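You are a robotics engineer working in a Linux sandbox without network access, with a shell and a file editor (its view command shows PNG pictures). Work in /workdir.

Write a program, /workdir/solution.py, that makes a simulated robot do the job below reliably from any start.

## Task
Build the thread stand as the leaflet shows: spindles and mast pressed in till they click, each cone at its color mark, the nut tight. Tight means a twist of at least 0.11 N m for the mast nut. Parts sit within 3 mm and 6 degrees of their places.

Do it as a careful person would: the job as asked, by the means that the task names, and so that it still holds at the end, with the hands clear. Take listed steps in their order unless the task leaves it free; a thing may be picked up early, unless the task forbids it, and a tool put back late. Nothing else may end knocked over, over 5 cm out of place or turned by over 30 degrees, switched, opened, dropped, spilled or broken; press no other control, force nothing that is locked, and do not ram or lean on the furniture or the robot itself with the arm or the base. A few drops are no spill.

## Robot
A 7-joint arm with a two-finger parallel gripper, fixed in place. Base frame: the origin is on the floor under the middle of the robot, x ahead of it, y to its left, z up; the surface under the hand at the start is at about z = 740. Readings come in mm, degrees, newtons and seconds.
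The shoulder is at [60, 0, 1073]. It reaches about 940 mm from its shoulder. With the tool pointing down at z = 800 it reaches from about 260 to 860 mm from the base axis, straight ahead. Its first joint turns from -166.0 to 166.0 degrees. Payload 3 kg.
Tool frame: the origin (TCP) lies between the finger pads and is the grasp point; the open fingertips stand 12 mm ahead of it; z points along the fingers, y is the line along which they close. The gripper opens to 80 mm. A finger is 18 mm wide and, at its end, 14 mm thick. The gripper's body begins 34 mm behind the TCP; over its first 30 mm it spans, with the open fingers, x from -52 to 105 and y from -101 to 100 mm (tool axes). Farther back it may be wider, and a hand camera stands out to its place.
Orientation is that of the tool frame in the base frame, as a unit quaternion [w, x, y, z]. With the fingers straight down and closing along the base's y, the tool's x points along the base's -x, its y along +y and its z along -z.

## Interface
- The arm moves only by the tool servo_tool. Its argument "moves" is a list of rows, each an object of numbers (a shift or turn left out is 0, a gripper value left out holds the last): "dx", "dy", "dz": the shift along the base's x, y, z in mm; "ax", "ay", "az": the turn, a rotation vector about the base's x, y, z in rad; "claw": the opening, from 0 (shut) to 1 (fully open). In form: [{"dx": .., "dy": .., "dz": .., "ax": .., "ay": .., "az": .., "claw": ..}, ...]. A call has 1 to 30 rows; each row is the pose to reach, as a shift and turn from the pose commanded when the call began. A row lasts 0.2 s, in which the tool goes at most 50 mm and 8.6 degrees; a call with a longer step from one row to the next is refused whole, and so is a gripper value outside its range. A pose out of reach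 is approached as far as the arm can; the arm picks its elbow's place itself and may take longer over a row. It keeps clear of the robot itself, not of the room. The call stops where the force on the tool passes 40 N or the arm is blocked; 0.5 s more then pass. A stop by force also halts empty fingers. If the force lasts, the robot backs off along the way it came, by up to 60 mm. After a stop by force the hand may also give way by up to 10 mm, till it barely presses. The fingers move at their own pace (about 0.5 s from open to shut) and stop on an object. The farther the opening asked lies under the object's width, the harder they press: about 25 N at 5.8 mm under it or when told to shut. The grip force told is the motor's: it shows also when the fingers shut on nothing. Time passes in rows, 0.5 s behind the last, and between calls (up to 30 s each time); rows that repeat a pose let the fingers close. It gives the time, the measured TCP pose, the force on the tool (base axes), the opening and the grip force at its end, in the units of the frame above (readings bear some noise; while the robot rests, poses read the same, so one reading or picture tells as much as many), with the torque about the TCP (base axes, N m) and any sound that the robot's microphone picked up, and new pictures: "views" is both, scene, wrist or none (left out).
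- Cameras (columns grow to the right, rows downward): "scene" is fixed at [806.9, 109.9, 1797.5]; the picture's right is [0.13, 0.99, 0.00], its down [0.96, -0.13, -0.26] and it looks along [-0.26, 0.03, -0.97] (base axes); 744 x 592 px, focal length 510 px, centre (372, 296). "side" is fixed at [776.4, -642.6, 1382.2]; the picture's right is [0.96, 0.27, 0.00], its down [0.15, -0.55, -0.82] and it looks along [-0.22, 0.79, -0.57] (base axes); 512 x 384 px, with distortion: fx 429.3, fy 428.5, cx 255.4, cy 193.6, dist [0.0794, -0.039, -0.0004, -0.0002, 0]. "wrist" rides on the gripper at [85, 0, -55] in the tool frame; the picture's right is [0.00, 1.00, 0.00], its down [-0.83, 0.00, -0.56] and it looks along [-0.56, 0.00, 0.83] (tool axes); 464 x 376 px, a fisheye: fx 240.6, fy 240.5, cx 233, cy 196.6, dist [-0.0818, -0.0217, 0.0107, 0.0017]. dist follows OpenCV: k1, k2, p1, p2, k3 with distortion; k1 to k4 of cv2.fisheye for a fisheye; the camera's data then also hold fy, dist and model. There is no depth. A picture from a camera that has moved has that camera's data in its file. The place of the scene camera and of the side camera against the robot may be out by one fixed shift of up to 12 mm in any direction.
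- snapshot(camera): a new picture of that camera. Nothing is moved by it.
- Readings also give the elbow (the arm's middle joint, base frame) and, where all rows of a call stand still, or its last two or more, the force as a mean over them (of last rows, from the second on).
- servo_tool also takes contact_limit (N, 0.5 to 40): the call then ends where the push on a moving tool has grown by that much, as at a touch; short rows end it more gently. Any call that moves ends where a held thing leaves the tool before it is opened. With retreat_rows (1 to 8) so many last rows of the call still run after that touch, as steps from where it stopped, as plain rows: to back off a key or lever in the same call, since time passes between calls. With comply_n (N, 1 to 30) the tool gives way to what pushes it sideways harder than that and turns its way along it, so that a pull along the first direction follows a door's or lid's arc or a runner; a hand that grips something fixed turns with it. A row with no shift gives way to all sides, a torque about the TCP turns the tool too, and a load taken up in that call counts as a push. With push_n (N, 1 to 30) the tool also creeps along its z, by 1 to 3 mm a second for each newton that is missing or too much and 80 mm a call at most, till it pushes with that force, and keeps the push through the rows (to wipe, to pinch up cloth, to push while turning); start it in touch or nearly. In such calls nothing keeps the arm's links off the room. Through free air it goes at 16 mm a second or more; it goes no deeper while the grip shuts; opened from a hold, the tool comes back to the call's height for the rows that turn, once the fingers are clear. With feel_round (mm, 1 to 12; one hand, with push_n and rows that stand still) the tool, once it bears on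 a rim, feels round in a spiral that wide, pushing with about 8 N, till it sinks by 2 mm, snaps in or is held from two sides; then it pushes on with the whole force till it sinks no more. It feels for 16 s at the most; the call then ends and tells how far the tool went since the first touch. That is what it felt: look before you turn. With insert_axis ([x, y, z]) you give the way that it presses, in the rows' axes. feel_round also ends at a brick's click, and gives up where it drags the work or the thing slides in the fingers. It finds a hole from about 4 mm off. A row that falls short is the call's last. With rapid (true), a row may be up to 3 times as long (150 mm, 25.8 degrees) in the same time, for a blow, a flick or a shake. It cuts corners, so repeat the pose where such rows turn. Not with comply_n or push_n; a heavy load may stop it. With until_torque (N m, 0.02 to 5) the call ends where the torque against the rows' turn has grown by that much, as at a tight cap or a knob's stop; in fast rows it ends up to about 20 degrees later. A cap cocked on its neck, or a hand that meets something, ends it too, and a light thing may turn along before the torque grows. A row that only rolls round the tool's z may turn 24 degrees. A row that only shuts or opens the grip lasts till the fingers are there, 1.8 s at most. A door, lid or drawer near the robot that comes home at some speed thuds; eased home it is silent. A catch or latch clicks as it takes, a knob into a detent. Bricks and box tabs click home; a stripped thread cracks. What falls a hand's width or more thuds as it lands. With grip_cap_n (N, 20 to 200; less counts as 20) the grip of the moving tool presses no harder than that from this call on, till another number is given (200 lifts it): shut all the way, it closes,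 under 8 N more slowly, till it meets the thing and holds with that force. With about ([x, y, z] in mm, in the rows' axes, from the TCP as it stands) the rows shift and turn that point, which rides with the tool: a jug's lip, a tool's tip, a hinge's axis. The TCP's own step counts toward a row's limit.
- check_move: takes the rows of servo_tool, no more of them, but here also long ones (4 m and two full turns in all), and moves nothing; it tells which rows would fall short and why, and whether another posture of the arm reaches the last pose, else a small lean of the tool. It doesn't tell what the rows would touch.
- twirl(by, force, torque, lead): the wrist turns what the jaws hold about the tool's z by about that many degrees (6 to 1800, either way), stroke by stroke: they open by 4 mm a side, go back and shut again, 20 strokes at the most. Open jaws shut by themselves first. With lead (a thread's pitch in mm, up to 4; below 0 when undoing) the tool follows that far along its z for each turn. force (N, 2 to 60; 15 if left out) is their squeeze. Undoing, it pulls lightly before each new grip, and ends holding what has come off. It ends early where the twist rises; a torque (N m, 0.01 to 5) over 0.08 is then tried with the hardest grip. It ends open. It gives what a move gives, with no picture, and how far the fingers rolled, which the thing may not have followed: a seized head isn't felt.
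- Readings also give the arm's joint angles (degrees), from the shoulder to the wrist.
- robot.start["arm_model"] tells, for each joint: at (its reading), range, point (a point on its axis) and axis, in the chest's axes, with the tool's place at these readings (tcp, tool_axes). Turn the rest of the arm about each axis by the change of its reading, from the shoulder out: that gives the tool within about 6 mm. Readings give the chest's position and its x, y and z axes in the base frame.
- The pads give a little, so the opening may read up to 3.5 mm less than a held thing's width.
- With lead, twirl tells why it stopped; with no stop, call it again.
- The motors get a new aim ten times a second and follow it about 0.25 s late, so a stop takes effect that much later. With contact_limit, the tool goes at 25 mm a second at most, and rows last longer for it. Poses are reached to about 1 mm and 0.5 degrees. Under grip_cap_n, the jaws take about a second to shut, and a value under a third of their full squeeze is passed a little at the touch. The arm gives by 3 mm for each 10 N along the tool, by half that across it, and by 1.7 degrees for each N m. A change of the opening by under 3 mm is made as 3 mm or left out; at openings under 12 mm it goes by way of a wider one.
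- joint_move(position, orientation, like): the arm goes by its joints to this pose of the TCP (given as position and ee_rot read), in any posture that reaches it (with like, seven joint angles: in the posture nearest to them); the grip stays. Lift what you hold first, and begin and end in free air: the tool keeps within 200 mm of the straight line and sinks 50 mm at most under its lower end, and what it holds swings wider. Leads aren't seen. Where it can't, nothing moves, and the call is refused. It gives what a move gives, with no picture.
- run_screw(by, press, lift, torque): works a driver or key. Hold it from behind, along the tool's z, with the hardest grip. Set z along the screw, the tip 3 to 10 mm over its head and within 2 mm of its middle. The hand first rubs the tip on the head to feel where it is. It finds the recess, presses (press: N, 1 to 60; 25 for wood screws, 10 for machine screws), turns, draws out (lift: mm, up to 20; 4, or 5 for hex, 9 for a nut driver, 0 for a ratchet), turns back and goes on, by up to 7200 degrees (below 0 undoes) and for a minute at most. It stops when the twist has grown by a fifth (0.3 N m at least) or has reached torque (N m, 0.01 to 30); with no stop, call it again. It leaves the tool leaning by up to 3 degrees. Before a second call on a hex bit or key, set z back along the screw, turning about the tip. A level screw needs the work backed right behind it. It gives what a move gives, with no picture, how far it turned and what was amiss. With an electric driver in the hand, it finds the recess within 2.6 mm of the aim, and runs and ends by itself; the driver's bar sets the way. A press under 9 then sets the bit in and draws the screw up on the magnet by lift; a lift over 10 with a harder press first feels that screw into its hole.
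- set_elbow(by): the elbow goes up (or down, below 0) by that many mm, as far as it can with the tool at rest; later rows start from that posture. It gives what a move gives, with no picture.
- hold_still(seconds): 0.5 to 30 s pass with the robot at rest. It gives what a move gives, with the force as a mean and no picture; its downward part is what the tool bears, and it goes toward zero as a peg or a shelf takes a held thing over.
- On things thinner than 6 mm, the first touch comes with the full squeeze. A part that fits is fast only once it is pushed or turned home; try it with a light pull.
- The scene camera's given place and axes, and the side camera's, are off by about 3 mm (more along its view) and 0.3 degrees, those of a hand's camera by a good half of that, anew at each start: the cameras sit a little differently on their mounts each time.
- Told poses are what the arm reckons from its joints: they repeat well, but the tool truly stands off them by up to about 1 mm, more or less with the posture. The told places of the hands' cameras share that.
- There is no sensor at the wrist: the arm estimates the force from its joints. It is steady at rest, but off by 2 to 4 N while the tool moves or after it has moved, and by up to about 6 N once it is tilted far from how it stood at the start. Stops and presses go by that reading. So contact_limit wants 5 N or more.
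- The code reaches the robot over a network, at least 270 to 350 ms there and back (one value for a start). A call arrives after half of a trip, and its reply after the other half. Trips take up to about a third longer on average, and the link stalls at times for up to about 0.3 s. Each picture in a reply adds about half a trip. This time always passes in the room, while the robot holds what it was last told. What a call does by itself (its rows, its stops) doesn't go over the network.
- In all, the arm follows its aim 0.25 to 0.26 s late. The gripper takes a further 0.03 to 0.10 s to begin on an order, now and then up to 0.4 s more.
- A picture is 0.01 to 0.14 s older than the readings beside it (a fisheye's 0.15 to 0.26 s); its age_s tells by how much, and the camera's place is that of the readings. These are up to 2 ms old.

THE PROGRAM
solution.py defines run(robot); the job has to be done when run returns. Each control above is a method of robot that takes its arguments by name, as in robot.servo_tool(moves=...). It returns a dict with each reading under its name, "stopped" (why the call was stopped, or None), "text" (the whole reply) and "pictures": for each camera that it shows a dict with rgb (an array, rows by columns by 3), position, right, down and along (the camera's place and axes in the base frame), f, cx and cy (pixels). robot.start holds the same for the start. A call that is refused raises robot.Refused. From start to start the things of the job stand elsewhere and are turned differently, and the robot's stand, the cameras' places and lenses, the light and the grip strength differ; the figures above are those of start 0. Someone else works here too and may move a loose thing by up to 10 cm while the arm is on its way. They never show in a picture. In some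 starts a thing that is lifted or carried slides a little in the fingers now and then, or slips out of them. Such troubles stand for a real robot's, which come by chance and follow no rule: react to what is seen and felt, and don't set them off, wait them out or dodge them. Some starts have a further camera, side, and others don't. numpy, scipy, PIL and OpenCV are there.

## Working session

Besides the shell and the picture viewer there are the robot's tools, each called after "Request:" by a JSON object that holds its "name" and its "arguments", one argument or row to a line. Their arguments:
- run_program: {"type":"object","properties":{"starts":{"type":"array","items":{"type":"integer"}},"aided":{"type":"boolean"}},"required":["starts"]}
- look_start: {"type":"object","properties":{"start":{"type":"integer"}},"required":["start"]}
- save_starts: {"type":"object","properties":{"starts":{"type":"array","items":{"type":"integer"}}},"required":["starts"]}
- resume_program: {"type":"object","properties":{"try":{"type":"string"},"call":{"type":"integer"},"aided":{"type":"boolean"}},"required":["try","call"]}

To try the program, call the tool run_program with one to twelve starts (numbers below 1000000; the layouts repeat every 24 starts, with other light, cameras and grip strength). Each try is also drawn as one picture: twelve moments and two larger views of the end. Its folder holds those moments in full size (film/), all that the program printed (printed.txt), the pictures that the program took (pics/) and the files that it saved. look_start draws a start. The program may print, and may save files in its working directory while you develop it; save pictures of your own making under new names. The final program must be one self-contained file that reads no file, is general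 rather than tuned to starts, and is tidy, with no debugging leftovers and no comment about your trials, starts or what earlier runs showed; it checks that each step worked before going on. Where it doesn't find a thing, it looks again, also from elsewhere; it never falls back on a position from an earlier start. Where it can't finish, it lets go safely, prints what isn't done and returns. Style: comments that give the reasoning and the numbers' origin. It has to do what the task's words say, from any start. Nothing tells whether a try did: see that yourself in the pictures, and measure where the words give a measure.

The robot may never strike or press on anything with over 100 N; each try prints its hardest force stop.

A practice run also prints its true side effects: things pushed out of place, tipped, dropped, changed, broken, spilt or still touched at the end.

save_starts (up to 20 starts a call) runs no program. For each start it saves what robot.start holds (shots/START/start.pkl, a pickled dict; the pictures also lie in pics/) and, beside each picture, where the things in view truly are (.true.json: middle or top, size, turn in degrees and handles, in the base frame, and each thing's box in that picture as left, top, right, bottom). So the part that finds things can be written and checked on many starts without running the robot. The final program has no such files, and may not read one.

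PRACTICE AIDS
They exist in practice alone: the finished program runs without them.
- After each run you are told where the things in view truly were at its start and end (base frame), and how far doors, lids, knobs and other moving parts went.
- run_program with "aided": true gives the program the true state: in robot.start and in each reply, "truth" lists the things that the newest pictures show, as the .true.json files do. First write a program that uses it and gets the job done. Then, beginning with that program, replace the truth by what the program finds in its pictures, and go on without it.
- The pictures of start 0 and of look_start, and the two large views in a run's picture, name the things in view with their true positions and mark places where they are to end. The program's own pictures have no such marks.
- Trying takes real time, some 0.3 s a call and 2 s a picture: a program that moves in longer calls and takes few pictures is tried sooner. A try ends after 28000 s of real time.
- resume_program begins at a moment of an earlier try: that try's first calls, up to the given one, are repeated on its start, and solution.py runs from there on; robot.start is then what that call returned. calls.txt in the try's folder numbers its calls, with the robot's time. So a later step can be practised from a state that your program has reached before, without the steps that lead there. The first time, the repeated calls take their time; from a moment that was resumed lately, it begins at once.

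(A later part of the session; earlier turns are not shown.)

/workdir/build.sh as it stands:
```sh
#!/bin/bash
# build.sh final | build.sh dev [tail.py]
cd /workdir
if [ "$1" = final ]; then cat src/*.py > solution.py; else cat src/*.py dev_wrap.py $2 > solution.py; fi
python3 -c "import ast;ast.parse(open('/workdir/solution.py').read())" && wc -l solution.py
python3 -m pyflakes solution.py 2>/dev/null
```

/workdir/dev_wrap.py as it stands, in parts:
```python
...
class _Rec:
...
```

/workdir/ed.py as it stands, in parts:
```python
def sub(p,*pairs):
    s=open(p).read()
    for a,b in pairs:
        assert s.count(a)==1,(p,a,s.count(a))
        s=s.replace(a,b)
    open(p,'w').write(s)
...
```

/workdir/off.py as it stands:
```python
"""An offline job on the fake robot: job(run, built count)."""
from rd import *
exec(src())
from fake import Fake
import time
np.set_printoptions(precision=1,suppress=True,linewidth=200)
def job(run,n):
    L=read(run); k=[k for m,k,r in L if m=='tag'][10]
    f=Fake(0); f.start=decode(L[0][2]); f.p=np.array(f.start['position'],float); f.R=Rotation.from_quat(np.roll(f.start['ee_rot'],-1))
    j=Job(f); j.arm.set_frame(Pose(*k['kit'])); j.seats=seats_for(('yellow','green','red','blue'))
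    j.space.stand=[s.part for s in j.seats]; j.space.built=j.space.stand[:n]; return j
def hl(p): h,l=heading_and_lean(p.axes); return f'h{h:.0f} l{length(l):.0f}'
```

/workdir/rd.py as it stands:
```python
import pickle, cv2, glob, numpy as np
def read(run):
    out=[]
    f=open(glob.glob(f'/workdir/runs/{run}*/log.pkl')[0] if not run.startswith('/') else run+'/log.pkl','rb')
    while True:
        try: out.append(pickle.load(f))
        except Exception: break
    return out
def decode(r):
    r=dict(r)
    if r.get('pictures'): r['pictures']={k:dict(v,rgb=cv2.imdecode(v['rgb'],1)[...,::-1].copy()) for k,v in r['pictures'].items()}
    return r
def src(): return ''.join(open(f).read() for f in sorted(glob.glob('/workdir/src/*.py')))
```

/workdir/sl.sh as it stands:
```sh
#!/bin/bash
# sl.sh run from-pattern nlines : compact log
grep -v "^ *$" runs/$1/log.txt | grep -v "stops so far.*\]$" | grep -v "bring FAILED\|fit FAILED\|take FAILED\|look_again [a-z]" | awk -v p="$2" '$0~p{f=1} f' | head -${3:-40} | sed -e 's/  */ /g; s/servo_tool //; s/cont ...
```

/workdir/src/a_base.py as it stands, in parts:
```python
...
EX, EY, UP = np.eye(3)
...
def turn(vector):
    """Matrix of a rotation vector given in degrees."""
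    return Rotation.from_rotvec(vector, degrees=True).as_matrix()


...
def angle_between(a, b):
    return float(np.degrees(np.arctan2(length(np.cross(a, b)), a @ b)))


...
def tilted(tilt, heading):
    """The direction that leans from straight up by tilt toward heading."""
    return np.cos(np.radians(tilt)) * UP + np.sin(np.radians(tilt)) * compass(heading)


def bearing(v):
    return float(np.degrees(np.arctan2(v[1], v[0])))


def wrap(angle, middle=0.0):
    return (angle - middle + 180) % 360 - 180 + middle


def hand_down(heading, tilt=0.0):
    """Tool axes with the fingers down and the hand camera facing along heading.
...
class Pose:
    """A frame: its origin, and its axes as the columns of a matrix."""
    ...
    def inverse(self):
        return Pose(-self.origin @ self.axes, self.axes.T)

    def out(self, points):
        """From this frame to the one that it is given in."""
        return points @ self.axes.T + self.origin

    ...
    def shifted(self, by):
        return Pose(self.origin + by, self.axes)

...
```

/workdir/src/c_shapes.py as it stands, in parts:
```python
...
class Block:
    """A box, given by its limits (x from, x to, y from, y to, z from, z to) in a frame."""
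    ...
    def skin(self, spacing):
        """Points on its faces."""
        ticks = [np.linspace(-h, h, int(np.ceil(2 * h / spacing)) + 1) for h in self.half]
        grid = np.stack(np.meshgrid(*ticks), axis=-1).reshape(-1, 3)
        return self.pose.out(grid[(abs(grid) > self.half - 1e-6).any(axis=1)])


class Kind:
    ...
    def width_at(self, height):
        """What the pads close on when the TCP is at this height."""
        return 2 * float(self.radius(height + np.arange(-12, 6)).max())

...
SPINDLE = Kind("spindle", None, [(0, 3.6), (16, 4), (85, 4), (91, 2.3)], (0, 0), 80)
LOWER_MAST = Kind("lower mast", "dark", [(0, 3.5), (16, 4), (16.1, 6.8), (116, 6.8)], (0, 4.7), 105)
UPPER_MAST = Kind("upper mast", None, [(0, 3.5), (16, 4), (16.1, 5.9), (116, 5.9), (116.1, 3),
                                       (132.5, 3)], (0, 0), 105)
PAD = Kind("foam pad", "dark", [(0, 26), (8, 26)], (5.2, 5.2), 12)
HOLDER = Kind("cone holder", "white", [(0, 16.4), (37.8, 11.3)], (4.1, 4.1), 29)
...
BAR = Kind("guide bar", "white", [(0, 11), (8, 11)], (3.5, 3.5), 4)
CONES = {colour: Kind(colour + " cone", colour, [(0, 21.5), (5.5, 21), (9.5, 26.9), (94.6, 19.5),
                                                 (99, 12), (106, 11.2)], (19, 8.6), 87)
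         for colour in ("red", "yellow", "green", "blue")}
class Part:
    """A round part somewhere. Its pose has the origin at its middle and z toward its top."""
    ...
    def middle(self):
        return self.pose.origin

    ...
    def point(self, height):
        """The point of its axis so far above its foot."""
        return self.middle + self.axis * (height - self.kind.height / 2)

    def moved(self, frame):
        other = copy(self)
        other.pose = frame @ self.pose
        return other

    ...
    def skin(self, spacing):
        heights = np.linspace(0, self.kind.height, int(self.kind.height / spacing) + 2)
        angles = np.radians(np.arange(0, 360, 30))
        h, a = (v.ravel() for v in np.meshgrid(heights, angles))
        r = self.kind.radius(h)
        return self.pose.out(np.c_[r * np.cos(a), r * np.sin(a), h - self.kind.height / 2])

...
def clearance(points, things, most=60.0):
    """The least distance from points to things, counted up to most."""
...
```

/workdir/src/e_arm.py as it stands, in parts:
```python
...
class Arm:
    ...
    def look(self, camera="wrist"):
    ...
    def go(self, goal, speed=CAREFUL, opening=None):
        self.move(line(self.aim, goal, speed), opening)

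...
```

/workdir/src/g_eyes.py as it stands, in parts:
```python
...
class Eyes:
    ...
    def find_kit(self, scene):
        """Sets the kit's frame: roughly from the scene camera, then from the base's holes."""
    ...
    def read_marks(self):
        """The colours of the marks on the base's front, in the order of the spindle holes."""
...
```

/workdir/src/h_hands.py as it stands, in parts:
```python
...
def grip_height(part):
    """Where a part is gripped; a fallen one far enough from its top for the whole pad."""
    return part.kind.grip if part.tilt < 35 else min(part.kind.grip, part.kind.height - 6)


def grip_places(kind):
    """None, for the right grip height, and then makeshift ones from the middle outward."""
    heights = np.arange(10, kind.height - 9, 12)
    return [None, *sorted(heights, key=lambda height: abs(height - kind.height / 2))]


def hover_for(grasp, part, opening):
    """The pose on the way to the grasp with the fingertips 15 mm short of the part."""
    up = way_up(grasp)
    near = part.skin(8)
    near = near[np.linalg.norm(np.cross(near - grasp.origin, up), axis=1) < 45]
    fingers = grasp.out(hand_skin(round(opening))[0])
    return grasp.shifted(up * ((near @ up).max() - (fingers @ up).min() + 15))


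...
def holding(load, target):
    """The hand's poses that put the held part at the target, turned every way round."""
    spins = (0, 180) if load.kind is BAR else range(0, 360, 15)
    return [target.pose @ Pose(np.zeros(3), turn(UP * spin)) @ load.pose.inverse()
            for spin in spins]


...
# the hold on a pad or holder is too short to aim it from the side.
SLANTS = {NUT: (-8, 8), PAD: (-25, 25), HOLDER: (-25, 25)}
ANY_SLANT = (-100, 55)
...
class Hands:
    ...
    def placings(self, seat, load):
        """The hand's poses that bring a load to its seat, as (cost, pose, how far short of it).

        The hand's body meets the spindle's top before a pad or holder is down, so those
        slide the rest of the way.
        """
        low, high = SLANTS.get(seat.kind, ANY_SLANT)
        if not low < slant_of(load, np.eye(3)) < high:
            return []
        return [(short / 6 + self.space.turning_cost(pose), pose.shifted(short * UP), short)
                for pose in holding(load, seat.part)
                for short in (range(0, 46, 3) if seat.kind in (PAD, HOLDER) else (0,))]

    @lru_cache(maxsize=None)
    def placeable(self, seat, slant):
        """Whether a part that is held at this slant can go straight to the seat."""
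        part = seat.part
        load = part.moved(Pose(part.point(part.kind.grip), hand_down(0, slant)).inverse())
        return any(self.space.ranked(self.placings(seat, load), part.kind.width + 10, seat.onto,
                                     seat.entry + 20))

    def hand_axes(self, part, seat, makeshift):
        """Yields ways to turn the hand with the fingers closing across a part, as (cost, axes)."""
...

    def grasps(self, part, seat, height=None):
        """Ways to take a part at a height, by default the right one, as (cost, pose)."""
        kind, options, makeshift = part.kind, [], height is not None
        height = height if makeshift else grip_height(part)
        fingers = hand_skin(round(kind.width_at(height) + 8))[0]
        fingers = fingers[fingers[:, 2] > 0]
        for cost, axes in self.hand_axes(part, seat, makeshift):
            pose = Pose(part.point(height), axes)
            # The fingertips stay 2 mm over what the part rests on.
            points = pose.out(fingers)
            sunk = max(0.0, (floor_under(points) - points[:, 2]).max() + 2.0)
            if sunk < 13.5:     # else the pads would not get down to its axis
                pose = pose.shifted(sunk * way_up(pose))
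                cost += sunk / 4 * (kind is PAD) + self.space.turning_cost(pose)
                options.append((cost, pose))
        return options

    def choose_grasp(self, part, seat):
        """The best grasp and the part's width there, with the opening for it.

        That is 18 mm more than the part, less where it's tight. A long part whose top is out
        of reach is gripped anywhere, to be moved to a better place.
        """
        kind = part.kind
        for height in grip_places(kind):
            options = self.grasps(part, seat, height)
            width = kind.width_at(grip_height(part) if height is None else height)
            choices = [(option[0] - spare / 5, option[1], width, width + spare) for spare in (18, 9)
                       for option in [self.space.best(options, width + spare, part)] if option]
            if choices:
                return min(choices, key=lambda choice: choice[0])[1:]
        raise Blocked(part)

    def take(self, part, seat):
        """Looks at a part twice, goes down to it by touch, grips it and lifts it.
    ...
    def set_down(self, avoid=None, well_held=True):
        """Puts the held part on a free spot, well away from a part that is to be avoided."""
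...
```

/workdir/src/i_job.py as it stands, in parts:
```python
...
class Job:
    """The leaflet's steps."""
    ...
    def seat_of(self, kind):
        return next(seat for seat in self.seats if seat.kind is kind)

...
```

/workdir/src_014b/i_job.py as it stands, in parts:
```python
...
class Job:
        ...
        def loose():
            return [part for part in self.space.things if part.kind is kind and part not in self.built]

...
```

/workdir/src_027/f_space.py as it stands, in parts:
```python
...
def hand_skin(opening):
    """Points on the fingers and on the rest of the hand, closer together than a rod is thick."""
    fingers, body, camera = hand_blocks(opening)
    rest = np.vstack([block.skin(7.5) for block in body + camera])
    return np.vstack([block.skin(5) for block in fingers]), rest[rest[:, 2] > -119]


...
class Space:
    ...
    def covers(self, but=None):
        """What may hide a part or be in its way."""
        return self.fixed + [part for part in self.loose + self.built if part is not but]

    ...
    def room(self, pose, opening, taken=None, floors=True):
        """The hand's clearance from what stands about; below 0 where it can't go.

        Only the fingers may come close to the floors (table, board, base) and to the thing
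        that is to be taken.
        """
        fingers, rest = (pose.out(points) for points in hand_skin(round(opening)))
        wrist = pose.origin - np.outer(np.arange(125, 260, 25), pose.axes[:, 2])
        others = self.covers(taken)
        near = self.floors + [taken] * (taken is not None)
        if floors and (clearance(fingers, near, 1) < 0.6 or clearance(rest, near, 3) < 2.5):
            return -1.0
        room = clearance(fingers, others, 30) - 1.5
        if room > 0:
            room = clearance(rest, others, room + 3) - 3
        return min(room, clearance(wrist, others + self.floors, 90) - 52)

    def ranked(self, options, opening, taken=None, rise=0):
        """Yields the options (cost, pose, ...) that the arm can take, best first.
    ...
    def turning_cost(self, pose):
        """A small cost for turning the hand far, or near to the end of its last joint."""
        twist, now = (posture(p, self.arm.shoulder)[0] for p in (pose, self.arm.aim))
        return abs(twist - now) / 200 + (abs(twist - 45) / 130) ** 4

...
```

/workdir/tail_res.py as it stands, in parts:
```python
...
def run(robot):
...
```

```bash
cd /workdir && ./sl.sh 033_start152 "" 70 190
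```

```text
[558] check_load nut L 0.7 -> 0.7 shift [0. 0. -0.] foot [0. 0. -0.] turn [0. -0. -0.] 
[559] brought nut ('head 180 lean 0', 'goal z', np.float64(994.9), 'short', 0, 'off', array([-0.2, -0.2]))
[560] {'lim': 6} z 1000.8 F [-0.5 -1.5 -1.2] op 23.8 ['stopped in row 5: touch']
[563] twirl {'by': 720, 'force': 15, 'torque': 0.15, 'lead': 1.0} z 998.9 F [0. 0.2 0.1] op 37.9 ['fingers rolled: 720.0']
[567] twirl {'by': 720, 'force': 15, 'torque': 0.15, 'lead': 1.0} z 997.7 F [0.7 -1.3 0.4] op 38.4 ['fingers rolled: 720.0']
[571] twirl {'by': 720, 'force': 15, 'torque': 0.15, 'lead': 1.0} z 994.4 F [-0.4 -0.4 -1. ] op 38.4 ['fingers rolled: 720.0']
[575] twirl {'by': 720, 'force': 15, 'torque': 0.15, 'lead': 1.0} z 995.3 F [-0.3 -1.2 -1.4] op 37.8 ['fingers rolled: 2.0', 'stopped: the twist at the wrist rose to the torque asked for']
[578] at_seat nut 0.0 L 0.8 
[578] BUILT nut 
[582] at_seat guide bar 0.6 L 0.72 te [-1. 0.8 0. ] T0
[583] at_seat red cone 0.0 L 0.94 te [-0.3 0.2 0. ] T0
[584] at_seat yellow cone 0.5 L 0.9 te [-0.2 0.1 0. ] T0
[585] at_seat green cone 0.5 L 0.91 te [-0.3 0.1 0. ] T0
[586] at_seat blue cone -0.5 L 0.87 te [-0.4 1.6 0. ] T0
[586] FIRST BUILD DONE
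[588] {'lim': 6} z 995.5 F [2. -1. -0.3] op 37.8 []
[595] {'lim': 6} z 977.4 F [1.5 -1.5 -0.6] op 45.6 []
[602] {'lim': 6} z 995.6 F [0.4 -0.2 -0.9] op 37.6 []
[603] twirl {'by': 720, 'force': 15, 'torque': 0.15, 'lead': 1.0} z 995.4 F [1.4 -1.3 -0.5] op 38.4 ['fingers rolled: 64.0', 'stopped: the twist at the wrist rose to the torque asked for']
[606] at_seat nut -0.5 L 0.9 
[606] SPOILT 65 [{'name': 'thread guide bar', 'centre': [545.0, 360.0, 975.0], 'size': [260.0, 22.0, 8.0], 'yaw': 19.0, 'tilt': 0, 'foot_top_z': [971.0, 979.0]}]
[610] at_seat guide bar 0.8 L 0.03 te [1.1 -1.3 0. ] T0
[612] {'lim': 6} z 995.6 F [2.1 -1.8 -0.1] op 35.4 []
[620] at_seat guide bar 1.0 L 0.02 te [1.1 -1.3 0. ] T0
[623] {'lim': 6} z 976.4 F [-0.1 0.3 1.4] op 46.2 []
[630] {'lim': 6} z 995.7 F [0.8 -0.2 -0.2] op 38.2 []
[633] twirl {'by': 720, 'force': 15, 'torque': 0.15, 'lead': 1.0} z 995.5 F [1.1 -1. -1.8] op 37.8 ['fingers rolled: 64.0', 'stopped: the twist at the wrist rose to the torque asked for']
[636] at_seat nut 0.0 L 0.91 
[640] at_seat guide bar 0.4 L 0.7 te [0.4 -0.6 0. ] T0
[640] SQUARED [{'name': 'thread guide bar', 'centre': [545.0, 361.0, 975.0], 'size': [260.0, 22.0, 8.0], 'yaw': -44.0, 'tilt': 0, 'foot_top_z': [971.0, 979.0]}]
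[642] {'lim': 6} z 995.6 F [-0.2 0.8 0.9] op 37.8 []
[649] {'lim': 6} z 976.8 F [-0.5 -0.4 0.5] op 45.6 []
[655] {'lim': 6} z 995.8 F [1.8 -1.3 0.2] op 37.6 []
[658] twirl {'by': 720, 'force': 15, 'torque': 0.15, 'lead': 1.0} z 995.6 F [0.7 -1.2 -0.9] op 37.8 ['fingers rolled: 64.0', 'stopped: the twist at the wrist rose to the torque asked for']
[661] at_seat nut 0.0 L 0.92 
[661] SPOILT -7 [{'name': 'thread guide bar', 'centre': [544.0, 361.0, 975.0], 'size': [260.0, 22.0, 8.0], 'yaw': -51.0, 'tilt': 0, 'foot_top_z': [971.0, 979.0]}]
[665] at_seat guide bar 0.6 L 0.18 te [-0.3 -1.3 0. ] T0
[667] {'lim': 6} z 995.2 F [0.7 -1.4 0.4] op 37.8 []
[675] at_seat guide bar 0.7 L 0.18 te [-0.3 -1.3 0. ] T0
[678] {'lim': 6} z 976.7 F [0.7 -0.7 0.4] op 45.6 []
[684] {'lim': 6} z 995.3 F [2.8 -0.8 0.2] op 37.6 []
[687] twirl {'by': 720, 'force': 15, 'torque': 0.15, 'lead': 1.0} z 996.0 F [2.1 -0.5 -0.5] op 37.8 ['fingers rolled: 64.0', 'stopped: the twist at the wrist rose to the torque asked for']
[690] at_seat nut 0.0 L 0.93 
[694] at_seat guide bar 0.7 L 0.66 te [-0.3 -1.3 0. ] T0
[694] SQUARED [{'name': 'thread guide bar', 'centre': [544.0, 361.0, 975.0], 'size': [260.0, 22.0, 8.0], 'yaw': -46.0, 'tilt': 0, 'foot_top_z': [971.0, 979.0]}]
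[699] look_at red cone [36.9 -128.8 832.8] T2.1/92 L 0.93 was [0.6 1.8 0.2] te [0.3 2. 0.2] T0
[703] {} z 925.8 F [0. -2.6 3.2] op 60.8 ['stopped in row 2: the force on the tool passed its limit at 42 N (the readings are from after the stop)']
[703] Traceback (most recent call last):
 File "solution.py", line 2847, in run
 try: after(job)
 ~~~~~^^^^^
 File "solution.py", line 2864, in after
 job.hands.take(p, None); job.arm.go(job.arm.aim.shifted(55 * UP), 10); job.hands.set_down(); sp.loose.clear(); sp.built.append(cone.part)
 ~~~~~~~~~~~~~~^^^^^^^^^
 File "solution.py", line 2784, in new
 try: r = old(self, *a, **k)
 ~~~^^^^^^^^^^^^^^^
 File "solution.py", line 2143, in take
 space.travel(hover, opening)
 ~~~~~~~~~~~~^^^^^^^^^^^^^^^^
 File "solution.py", line 1629, in travel
 self.arm.move(path, opening)
 ~~~~~~~~~~~~~^^^^^^^^^^^^^^^
 File "solution.py", line 1291, in move
 raise Failed("the arm fell short of its pose")
<run_path>.Failed: the arm fell short of its pose
```

View /workdir/runs/033_start152/film.png

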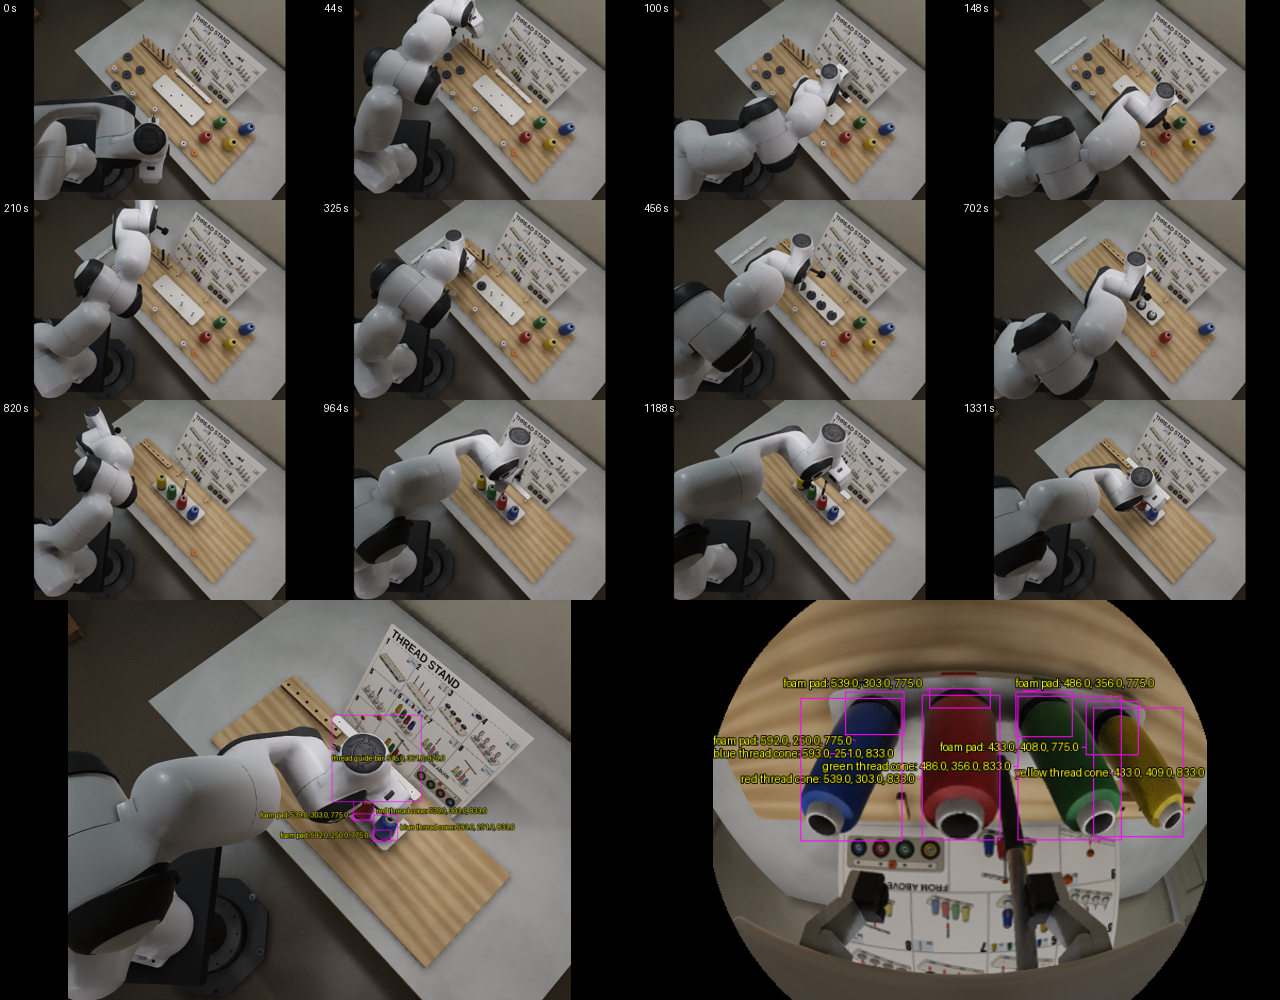

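```bash
cd /workdir && cat > /tmp/p.py <<'EOF'
from ed import sub,cut
sub('src/f_space.py',
('''        others = self.covers(taken)
        near =''','''        # The hand comes from above, so nothing of it can get under the mounted bar.
        others = self.covers(taken) + [Block((-130, 130, -12, 12, -230, 0), part.pose)
                                       for part in self.built if part.kind is BAR]
        near ='''))
from off import *
j=job('025_start152',20); sp=j.space
for i in range(4):
    st=[j.seats[13+i],j.seats[8+i],j.seats[4+i]]
    for n,seat in enumerate(st,1):
        sp.built=[p for p in sp.stand if p not in [s.part for s in st[:n]]]
        print(i,seat.kind.name,[s for s in range(-50,51,10) if j.hands.placeable(seat,s)])
EOF
OMP_NUM_THREADS=1 python3 - < /tmp/p.py
python3 mkres.py 033_start152 694; grep -c . runs/033_start152/calls.txt; sed -n '1p;$p' runs/033_start152/calls.txt
cat > tail_x.py <<'EOF'

def after(job):
    sp = job.space
    sp.built = list(sp.stand)
    cone, holder = job.seat_of(CONES['red']), job.seats[10]
    sp.built.remove(cone.part); p = copy(cone.part); sp.loose.append(p)
    job.hands.take(p, cone); job.arm.go(job.arm.aim.shifted(55 * UP), 10); job.hands.set_down()
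    sp.loose.clear(); sp.built.append(cone.part)
    job.prepare = lambda: None; job.run()
EOF
./build.sh dev "tail_res.py tail_x.py"
```

```text
0 yellow cone [30]
0 cone holder []
0 foam pad []
1 green cone [30]
1 cone holder []
1 foam pad []
2 red cone [30, 40, 50]
2 cone holder []
2 foam pad []
3 blue cone [30, 40, 50]
3 cone holder []
3 foam pad []
703
1 0.6 s check_move
703 1330.8 s servo_tool
2861 solution.py
```

```bash
cd /workdir && cat > /tmp/p.py <<'EOF'
from ed import sub,cut
sub('src/h_hands.py',('HOLDER: (-25, 25)}','HOLDER: (-25, 31)}'))
from off import *
for run in ('025_start152','025_start145'):
  j=job(run,20); sp=j.space
  for i in range(4):
    st=[j.seats[13+i],j.seats[8+i]]
    for n,seat in enumerate(st,1):
        sp.built=[p for p in sp.stand if p not in [s.part for s in st[:n]]]
        load=seat.part.moved(Pose(seat.part.point(seat.kind.grip), hand_down(0, 30)).inverse())
        o=next(sp.ranked(j.hands.placings(seat,load),seat.kind.width+10,seat.onto,seat.entry+20),None)
        print(i,seat.kind.name,o and (hl(o[1]),o[2]),end='; ')
  print()
EOF
OMP_NUM_THREADS=1 python3 - < /tmp/p.py; ./build.sh dev "tail_res.py tail_x.py"
```

```text
0 yellow cone ('h75 l30', 0); 0 cone holder ('h75 l30', 30); 1 green cone ('h90 l30', 0); 1 cone holder None; 2 red cone ('h90 l30', 0); 2 cone holder None; 3 blue cone ('h105 l30', 0); 3 cone holder ('h120 l30', 0); 
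0 yellow cone ('h75 l30', 0); 0 cone holder ('h60 l30', 0); 1 green cone ('h90 l30', 0); 1 cone holder None; 2 red cone ('h90 l30', 0); 2 cone holder None; 3 blue cone ('h105 l30', 0); 3 cone holder ('h120 l30', 0); 
2861 solution.py
```

Request:
{"name": "resume_program", "arguments": {
  "try": "033_start152",
  "call": 694,
  "aided": true
}}

```text
start 152: the program ran to its end; ended at 1432 s after 80 calls; force stops 0; side effects: none; picture: runs/034_start152/film.png
truly, at the start (base frame, mm): foam pad middle [233.0, 590.0, 753.0], turned -69.0 degrees; cone holder middle [285.0, 356.0, 768.0], turned -155.0 degrees; yellow thread cone middle [769.0, 111.0, 802.0], turned -136.0 degrees; foam pad middle [310.0, 508.0, 753.0], turned -16.0 degrees; cone holder middle [171.0, 502.0, 768.0], turned 30.0 degrees; green thread cone middle [730.0, 214.0, 802.0], turned -45.0 degrees; foam pad middle [183.0, 410.0, 750.0], turned -14.0 degrees; cone holder middle [404.0, 274.0, 768.0], turned -50.0 degrees; red thread cone middle [655.0, 139.0, 802.0], turned -45.0 degrees; foam pad middle [237.0, 477.0, 753.0], turned 46.0 degrees; cone holder middle [550.0, 106.0, 768.0], turned 146.0 degrees; blue thread cone middle [856.0, 185.0, 802.0], turned -174.0 degrees; thread guide bar middle [602.0, 419.0, 765.0], turned -45.0 degrees; spindle middle [323.0, 684.0, 794.0], turned -45.0 degrees; spindle middle [351.0, 655.0, 794.0], turned -45.0 degrees; spindle middle [380.0, 627.0, 794.0], turned -45.0 degrees
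truly, at the end (base frame, mm): foam pad middle [433.0, 408.0, 775.0], turned -91.0 degrees; yellow thread cone middle [433.0, 409.0, 833.0], turned -106.0 degrees; foam pad middle [486.0, 356.0, 775.0], turned 17.0 degrees; green thread cone middle [486.0, 356.0, 833.0], turned -15.0 degrees; foam pad middle [592.0, 250.0, 775.0], turned -74.0 degrees; red thread cone middle [540.0, 303.0, 833.0], turned -59.0 degrees; foam pad middle [539.0, 303.0, 775.0], turned 22.0 degrees; blue thread cone middle [593.0, 251.0, 833.0], turned -143.0 degrees; thread guide bar middle [544.0, 361.0, 975.0], turned -46.0 degrees; black mast tube middle [545.0, 361.0, 813.0], turned -60.0 degrees; steel mast rod middle [545.0, 361.0, 922.0], turned -60.0 degrees; mast nut middle [545.0, 361.0, 987.0], turned -90.0 degrees; thread stand base middle [523.0, 339.0, 760.0], turned -45.0 degrees; thread stand board middle [514.0, 330.0, 753.0], turned -45.0 degrees
red cone: it has come off its spindle
The thread stand is built.
calls 774 time 1432 real 119
```

```bash
cd /workdir && cat > /tmp/p.py <<'EOF'
from off import *
j=job('025_start145',20); sp=j.space
st=[j.seats[14],j.seats[9]]; seat=st[1]
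sp.built=[p for p in sp.stand if p not in [s.part for s in st]]
for sl in (30,40,50):
  load=seat.part.moved(Pose(seat.part.point(seat.kind.grip), hand_down(0, sl)).inverse())
  o=next(sp.ranked([(s,p.shifted(s*UP),s) for p in holding(load,seat.part) for s in range(0,70,3)],43,seat.onto,80),None); print(sl,o and (hl(o[1]),o[2]))
# how far can the closing direction turn from x, for a TCP low in the gap?
for n,name in ((17,'cones on'),(13,'cones off')):
  sp.built=sp.stand[:n]; print(name)
  for z in (764,778):
    for x in (0,60,150):
      row=[]
      for y in (-50,-40,-30,-20,-10,0,10,20,28):
        best=-1
        for a in range(90,-1,-10):
            ok=False
            for sg,flip,lean,lx in product((1,-1),(0,180),(0,8,-8,16,-16,24,32),(0,12,-12)):
                axes=turn(lean*EX+lx*EY)@hand_down(90+sg*a+flip)
                p=Pose([x,y,z],axes); f=p.out(hand_skin(34)[0]); p=p.shifted(UP*max(0,751-f[:,2].min()))
                if sp.room(p,34)>0: ok=True; break
            if ok: best=a; break
        row.append(best)
      print(z,x,row)
EOF
OMP_NUM_THREADS=1 python3 - < /tmp/p.py
```

```text
30 ('h90 l30', 48)
40 ('h90 l40', 48)
50 ('h90 l50', 42)
cones on
764 0 [-1, -1, -1, -1, 20, 20, 40, -1, -1]
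764 60 [-1, 20, 20, 30, 30, 30, 30, 30, 30]
764 150 [50, 60, 60, 80, 80, 70, 70, 70, 30]
778 0 [-1, -1, -1, 40, 40, 40, 50, 40, -1]
778 60 [30, 20, 30, 30, 30, 40, 30, 30, 30]
778 150 [60, 60, 80, 80, 80, 80, 70, 70, 30]
cones off
764 0 [-1, -1, 40, 50, 50, 40, 40, -1, -1]
764 60 [0, 20, 40, 40, 40, 70, 40, 30, 30]
764 150 [50, 60, 60, 90, 90, 70, 70, 70, 30]
778 0 [-1, 40, 50, 50, 50, 50, 60, 40, -1]
778 60 [50, 40, 60, 70, 60, 70, 60, 40, 30]
778 150 [60, 60, 90, 90, 90, 90, 70, 70, 30]
```

```bash
cd /workdir && cat > /tmp/p.py <<'EOF'
from ed import sub,cut
sub('src/h_hands.py',
('''        return [(short / 6 + self.space.turning_cost(pose), pose.shifted(short * UP), short)
                for pose in holding(load, seat.part)
                for short in (range(0, 46, 3) if seat.kind in (PAD, HOLDER) else (0,))]
''','''        return [(short / 6 + self.space.turning_cost(pose), pose.shifted(short * UP), short)
                for pose in holding(load, seat.part)
                for short in range(0, {PAD: 46, HOLDER: 52}.get(seat.kind, 1), 3)]
'''),
('''def hover_for(grasp, part, opening):
''','''def skews(part):
    """Angles off square at which the fingers may close on a part. A lying one turns with them."""
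    return (0, 20, 35, 50, 60) if 60 < part.tilt < 120 and part.kind is not PAD else (0,)


def span(width, skew):
    """The opening that fingers 19 mm wide need for a part that lies askew between them."""
    return (width + 19 * np.sin(np.radians(skew))) / np.cos(np.radians(skew))


def skewed_axes(part, skew):
    """Ways to turn the hand askew of a lying part, as (cost, axes).

    They are for the gap behind the base, so the hand may lean across that.
    """
    return [(abs(lean) / 4, turn(lean * EX) @ hand_down(bearing(part.axis) + turned))
            for turned in (skew, -skew, 180 + skew, 180 - skew)
            for lean in (0, 6, -6, 12, -12, 18, -18, 24)]


def hover_for(grasp, part, opening):
'''),
('''    def grasps(self, part, seat, height=None):
''','''    def grasps(self, part, seat, height=None, skew=0):
'''),
('''        fingers = hand_skin(round(kind.width_at(height) + 8))[0]
''','''        fingers = hand_skin(round(span(kind.width_at(height) + 8, skew)))[0]
'''),
('''        for cost, axes in self.hand_axes(part, seat, makeshift):
''','''        ways = skewed_axes(part, skew) if skew else self.hand_axes(part, seat, makeshift)
        for cost, axes in ways:
'''),
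('''        of reach is gripped anywhere, to be moved to a better place.
        """
        kind = part.kind
        for height in grip_places(kind):
            options = self.grasps(part, seat, height)
            width = kind.width_at(grip_height(part) if height is None else height)
            choices = [(option[0] - spare / 5, option[1], width, width + spare) for spare in (18, 9)
                       for option in [self.space.best(options, width + spare, part)] if option]
''','''        of reach is gripped anywhere, and askew if need be, to be moved to a better place.
        """
        kind = part.kind
        for skew, height in product(skews(part), grip_places(kind)):
            options = self.grasps(part, seat, height, skew)
            width = kind.width_at(grip_height(part) if height is None else height)
            openings = [span(width + 8, skew)] if skew else [width + 18, width + 9]
            choices = [(option[0] - opening / 5, option[1], width, opening)
                       for opening in openings if opening < 80
                       for option in [self.space.best(options, opening, part)] if option]
'''))
from off import *
j=job('025_start149',17); sp=j.space
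rng=np.random.default_rng(1)
for kind,n in ((UPPER_MAST,17),(CONES['blue'],16),(SPINDLE,3),(LOWER_MAST,12)):
    sp.built=sp.stand[:n]; out=[]; t=time.process_time()
    while len(out)<12:
        tilt,h=min(kind.rests,key=lambda r:abs(r[0]-90))
        hd=rng.normal()*20+180*rng.integers(2)
        p=Part(kind,[rng.uniform(-150,100),rng.uniform(-60,30),749+h],tilted(tilt,hd))
        if clearance(p.skin(5),sp.floors[2:]+sp.covers())<0: continue
        sp.loose=[p]
        try: g,w,o=j.hands.choose_grasp(p,None); r='skew%.0f'%(90-min(angle_between(g.axes[:,1],p.axis),angle_between(g.axes[:,1],-p.axis)))
        except Blocked: r='NO'
        out.append(f'({p.middle[0]:.0f},{p.middle[1]:.0f},{wrap(2*hd)/2:.0f}){r}')
    print(kind.name,*out,round((time.process_time()-t)/12,1))
EOF
OMP_NUM_THREADS=1 python3 - < /tmp/p.py
cat > tail_x.py <<'EOF'

def run(robot):
    robot = _Rec(robot); robot.job = job = Job(robot)
    job.eyes.find_kit(robot.start["pictures"]["scene"]); job.eyes.read_marks(); job.arm.look(); job.arm.look()
EOF
./build.sh dev tail_x.py
```

```text
upper mast (-21,-50,4)NO (44,-5,-22)skew35 (38,-47,2)NO (69,-18,-21)skew35 (51,27,5)NO (42,-41,16)skew35 (13,-21,1)skew60 (8,13,17)skew50 (24,-48,3)NO (22,-15,-6)skew50 (46,-33,-1)NO (-73,-24,18)skew35 4.5
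blue cone (1,13,18)NO (73,-38,-6)skew34 (-35,2,-3)NO (41,-39,6)skew20 (-60,-24,29)NO (47,-29,-4)NO (-37,3,24)NO (13,-33,19)skew20 (-33,17,9)NO (36,-29,-6)NO (-108,-35,-14)skew0 (7,-30,10)skew34 6.9
spindle (18,6,8)skew50 (2,-8,12)skew35 (-71,-46,-16)skew50 (-19,-34,7)skew50 (43,2,-17)skew50 (-37,-35,-4)NO (-24,-49,-5)NO (-38,16,-15)skew50 (-28,-8,-29)skew20 (41,3,-26)skew35 (-100,-29,-2)skew0 (53,-46,-13)NO 1.8
lower mast (63,-13,-23)skew20 (16,22,2)NO (-6,-30,-13)skew20 (-126,-38,-10)skew20 (-54,-20,8)skew35 (96,-34,1)skew35 (-148,-51,13)skew0 (12,7,18)skew20 (33,-34,-4)NO (-34,-2,21)skew20 (-74,-53,-3)NO (-20,13,8)skew50 4.2
2855 solution.py
```

Request:
{"name": "run_program", "arguments": {
  "starts": [157],
  "aided": true
}}

```text
start 157: the program ran to its end; ended at 34 s after 23 calls; force stops 0; side effects: none; picture: runs/035_start157/film.png
truly, at the start (base frame, mm): foam pad middle [503.0, 590.0, 750.0], turned -2.0 degrees; cone holder middle [414.0, 143.0, 754.0], turned 142.0 degrees; yellow thread cone middle [829.0, -110.0, 802.0], turned -19.0 degrees; foam pad middle [458.0, 443.0, 753.0], turned -45.0 degrees; cone holder middle [292.0, 331.0, 768.0], turned 170.0 degrees; green thread cone middle [836.0, 107.0, 802.0], turned -45.0 degrees; foam pad middle [426.0, 239.0, 753.0], turned 49.0 degrees; cone holder middle [630.0, -6.0, 768.0], turned 96.0 degrees; red thread cone middle [762.0, 33.0, 802.0], turned -45.0 degrees; foam pad middle [363.0, 380.0, 753.0], turned 60.0 degrees; cone holder middle [613.0, 69.0, 768.0], turned -45.0 degrees; blue thread cone middle [950.0, 28.0, 802.0], turned 170.0 degrees; thread guide bar middle [709.0, 313.0, 765.0], turned -45.0 degrees; spindle middle [429.0, 578.0, 794.0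], turned -45.0 degrees; spindle middle [458.0, 549.0, 794.0], turned -45.0 degrees; spindle middle [486.0, 521.0, 794.0], turned -45.0 degrees
truly, at the end (base frame, mm): foam pad middle [503.0, 590.0, 750.0], turned -2.0 degrees; cone holder middle [414.0, 143.0, 754.0], turned 142.0 degrees; yellow thread cone middle [829.0, -110.0, 802.0], turned -19.0 degrees; foam pad middle [458.0, 443.0, 753.0], turned -45.0 degrees; cone holder middle [292.0, 331.0, 768.0], turned 170.0 degrees; green thread cone middle [836.0, 107.0, 802.0], turned -45.0 degrees; foam pad middle [426.0, 239.0, 753.0], turned 49.0 degrees; cone holder middle [630.0, -6.0, 768.0], turned 96.0 degrees; red thread cone middle [762.0, 33.0, 802.0], turned -45.0 degrees; foam pad middle [363.0, 380.0, 753.0], turned 60.0 degrees; cone holder middle [613.0, 69.0, 768.0], turned -45.0 degrees; blue thread cone middle [950.0, 28.0, 802.0], turned 170.0 degrees; thread guide bar middle [709.0, 313.0, 765.0], turned -45.0 degrees; spindle middle [429.0, 578.0, 794.0], turned -45.0 degrees; spindle middle [458.0, 549.0, 794.0], turned -45.0 degrees; spindle middle [486.0, 521.0, 794.0], turned -45.0 degrees
```

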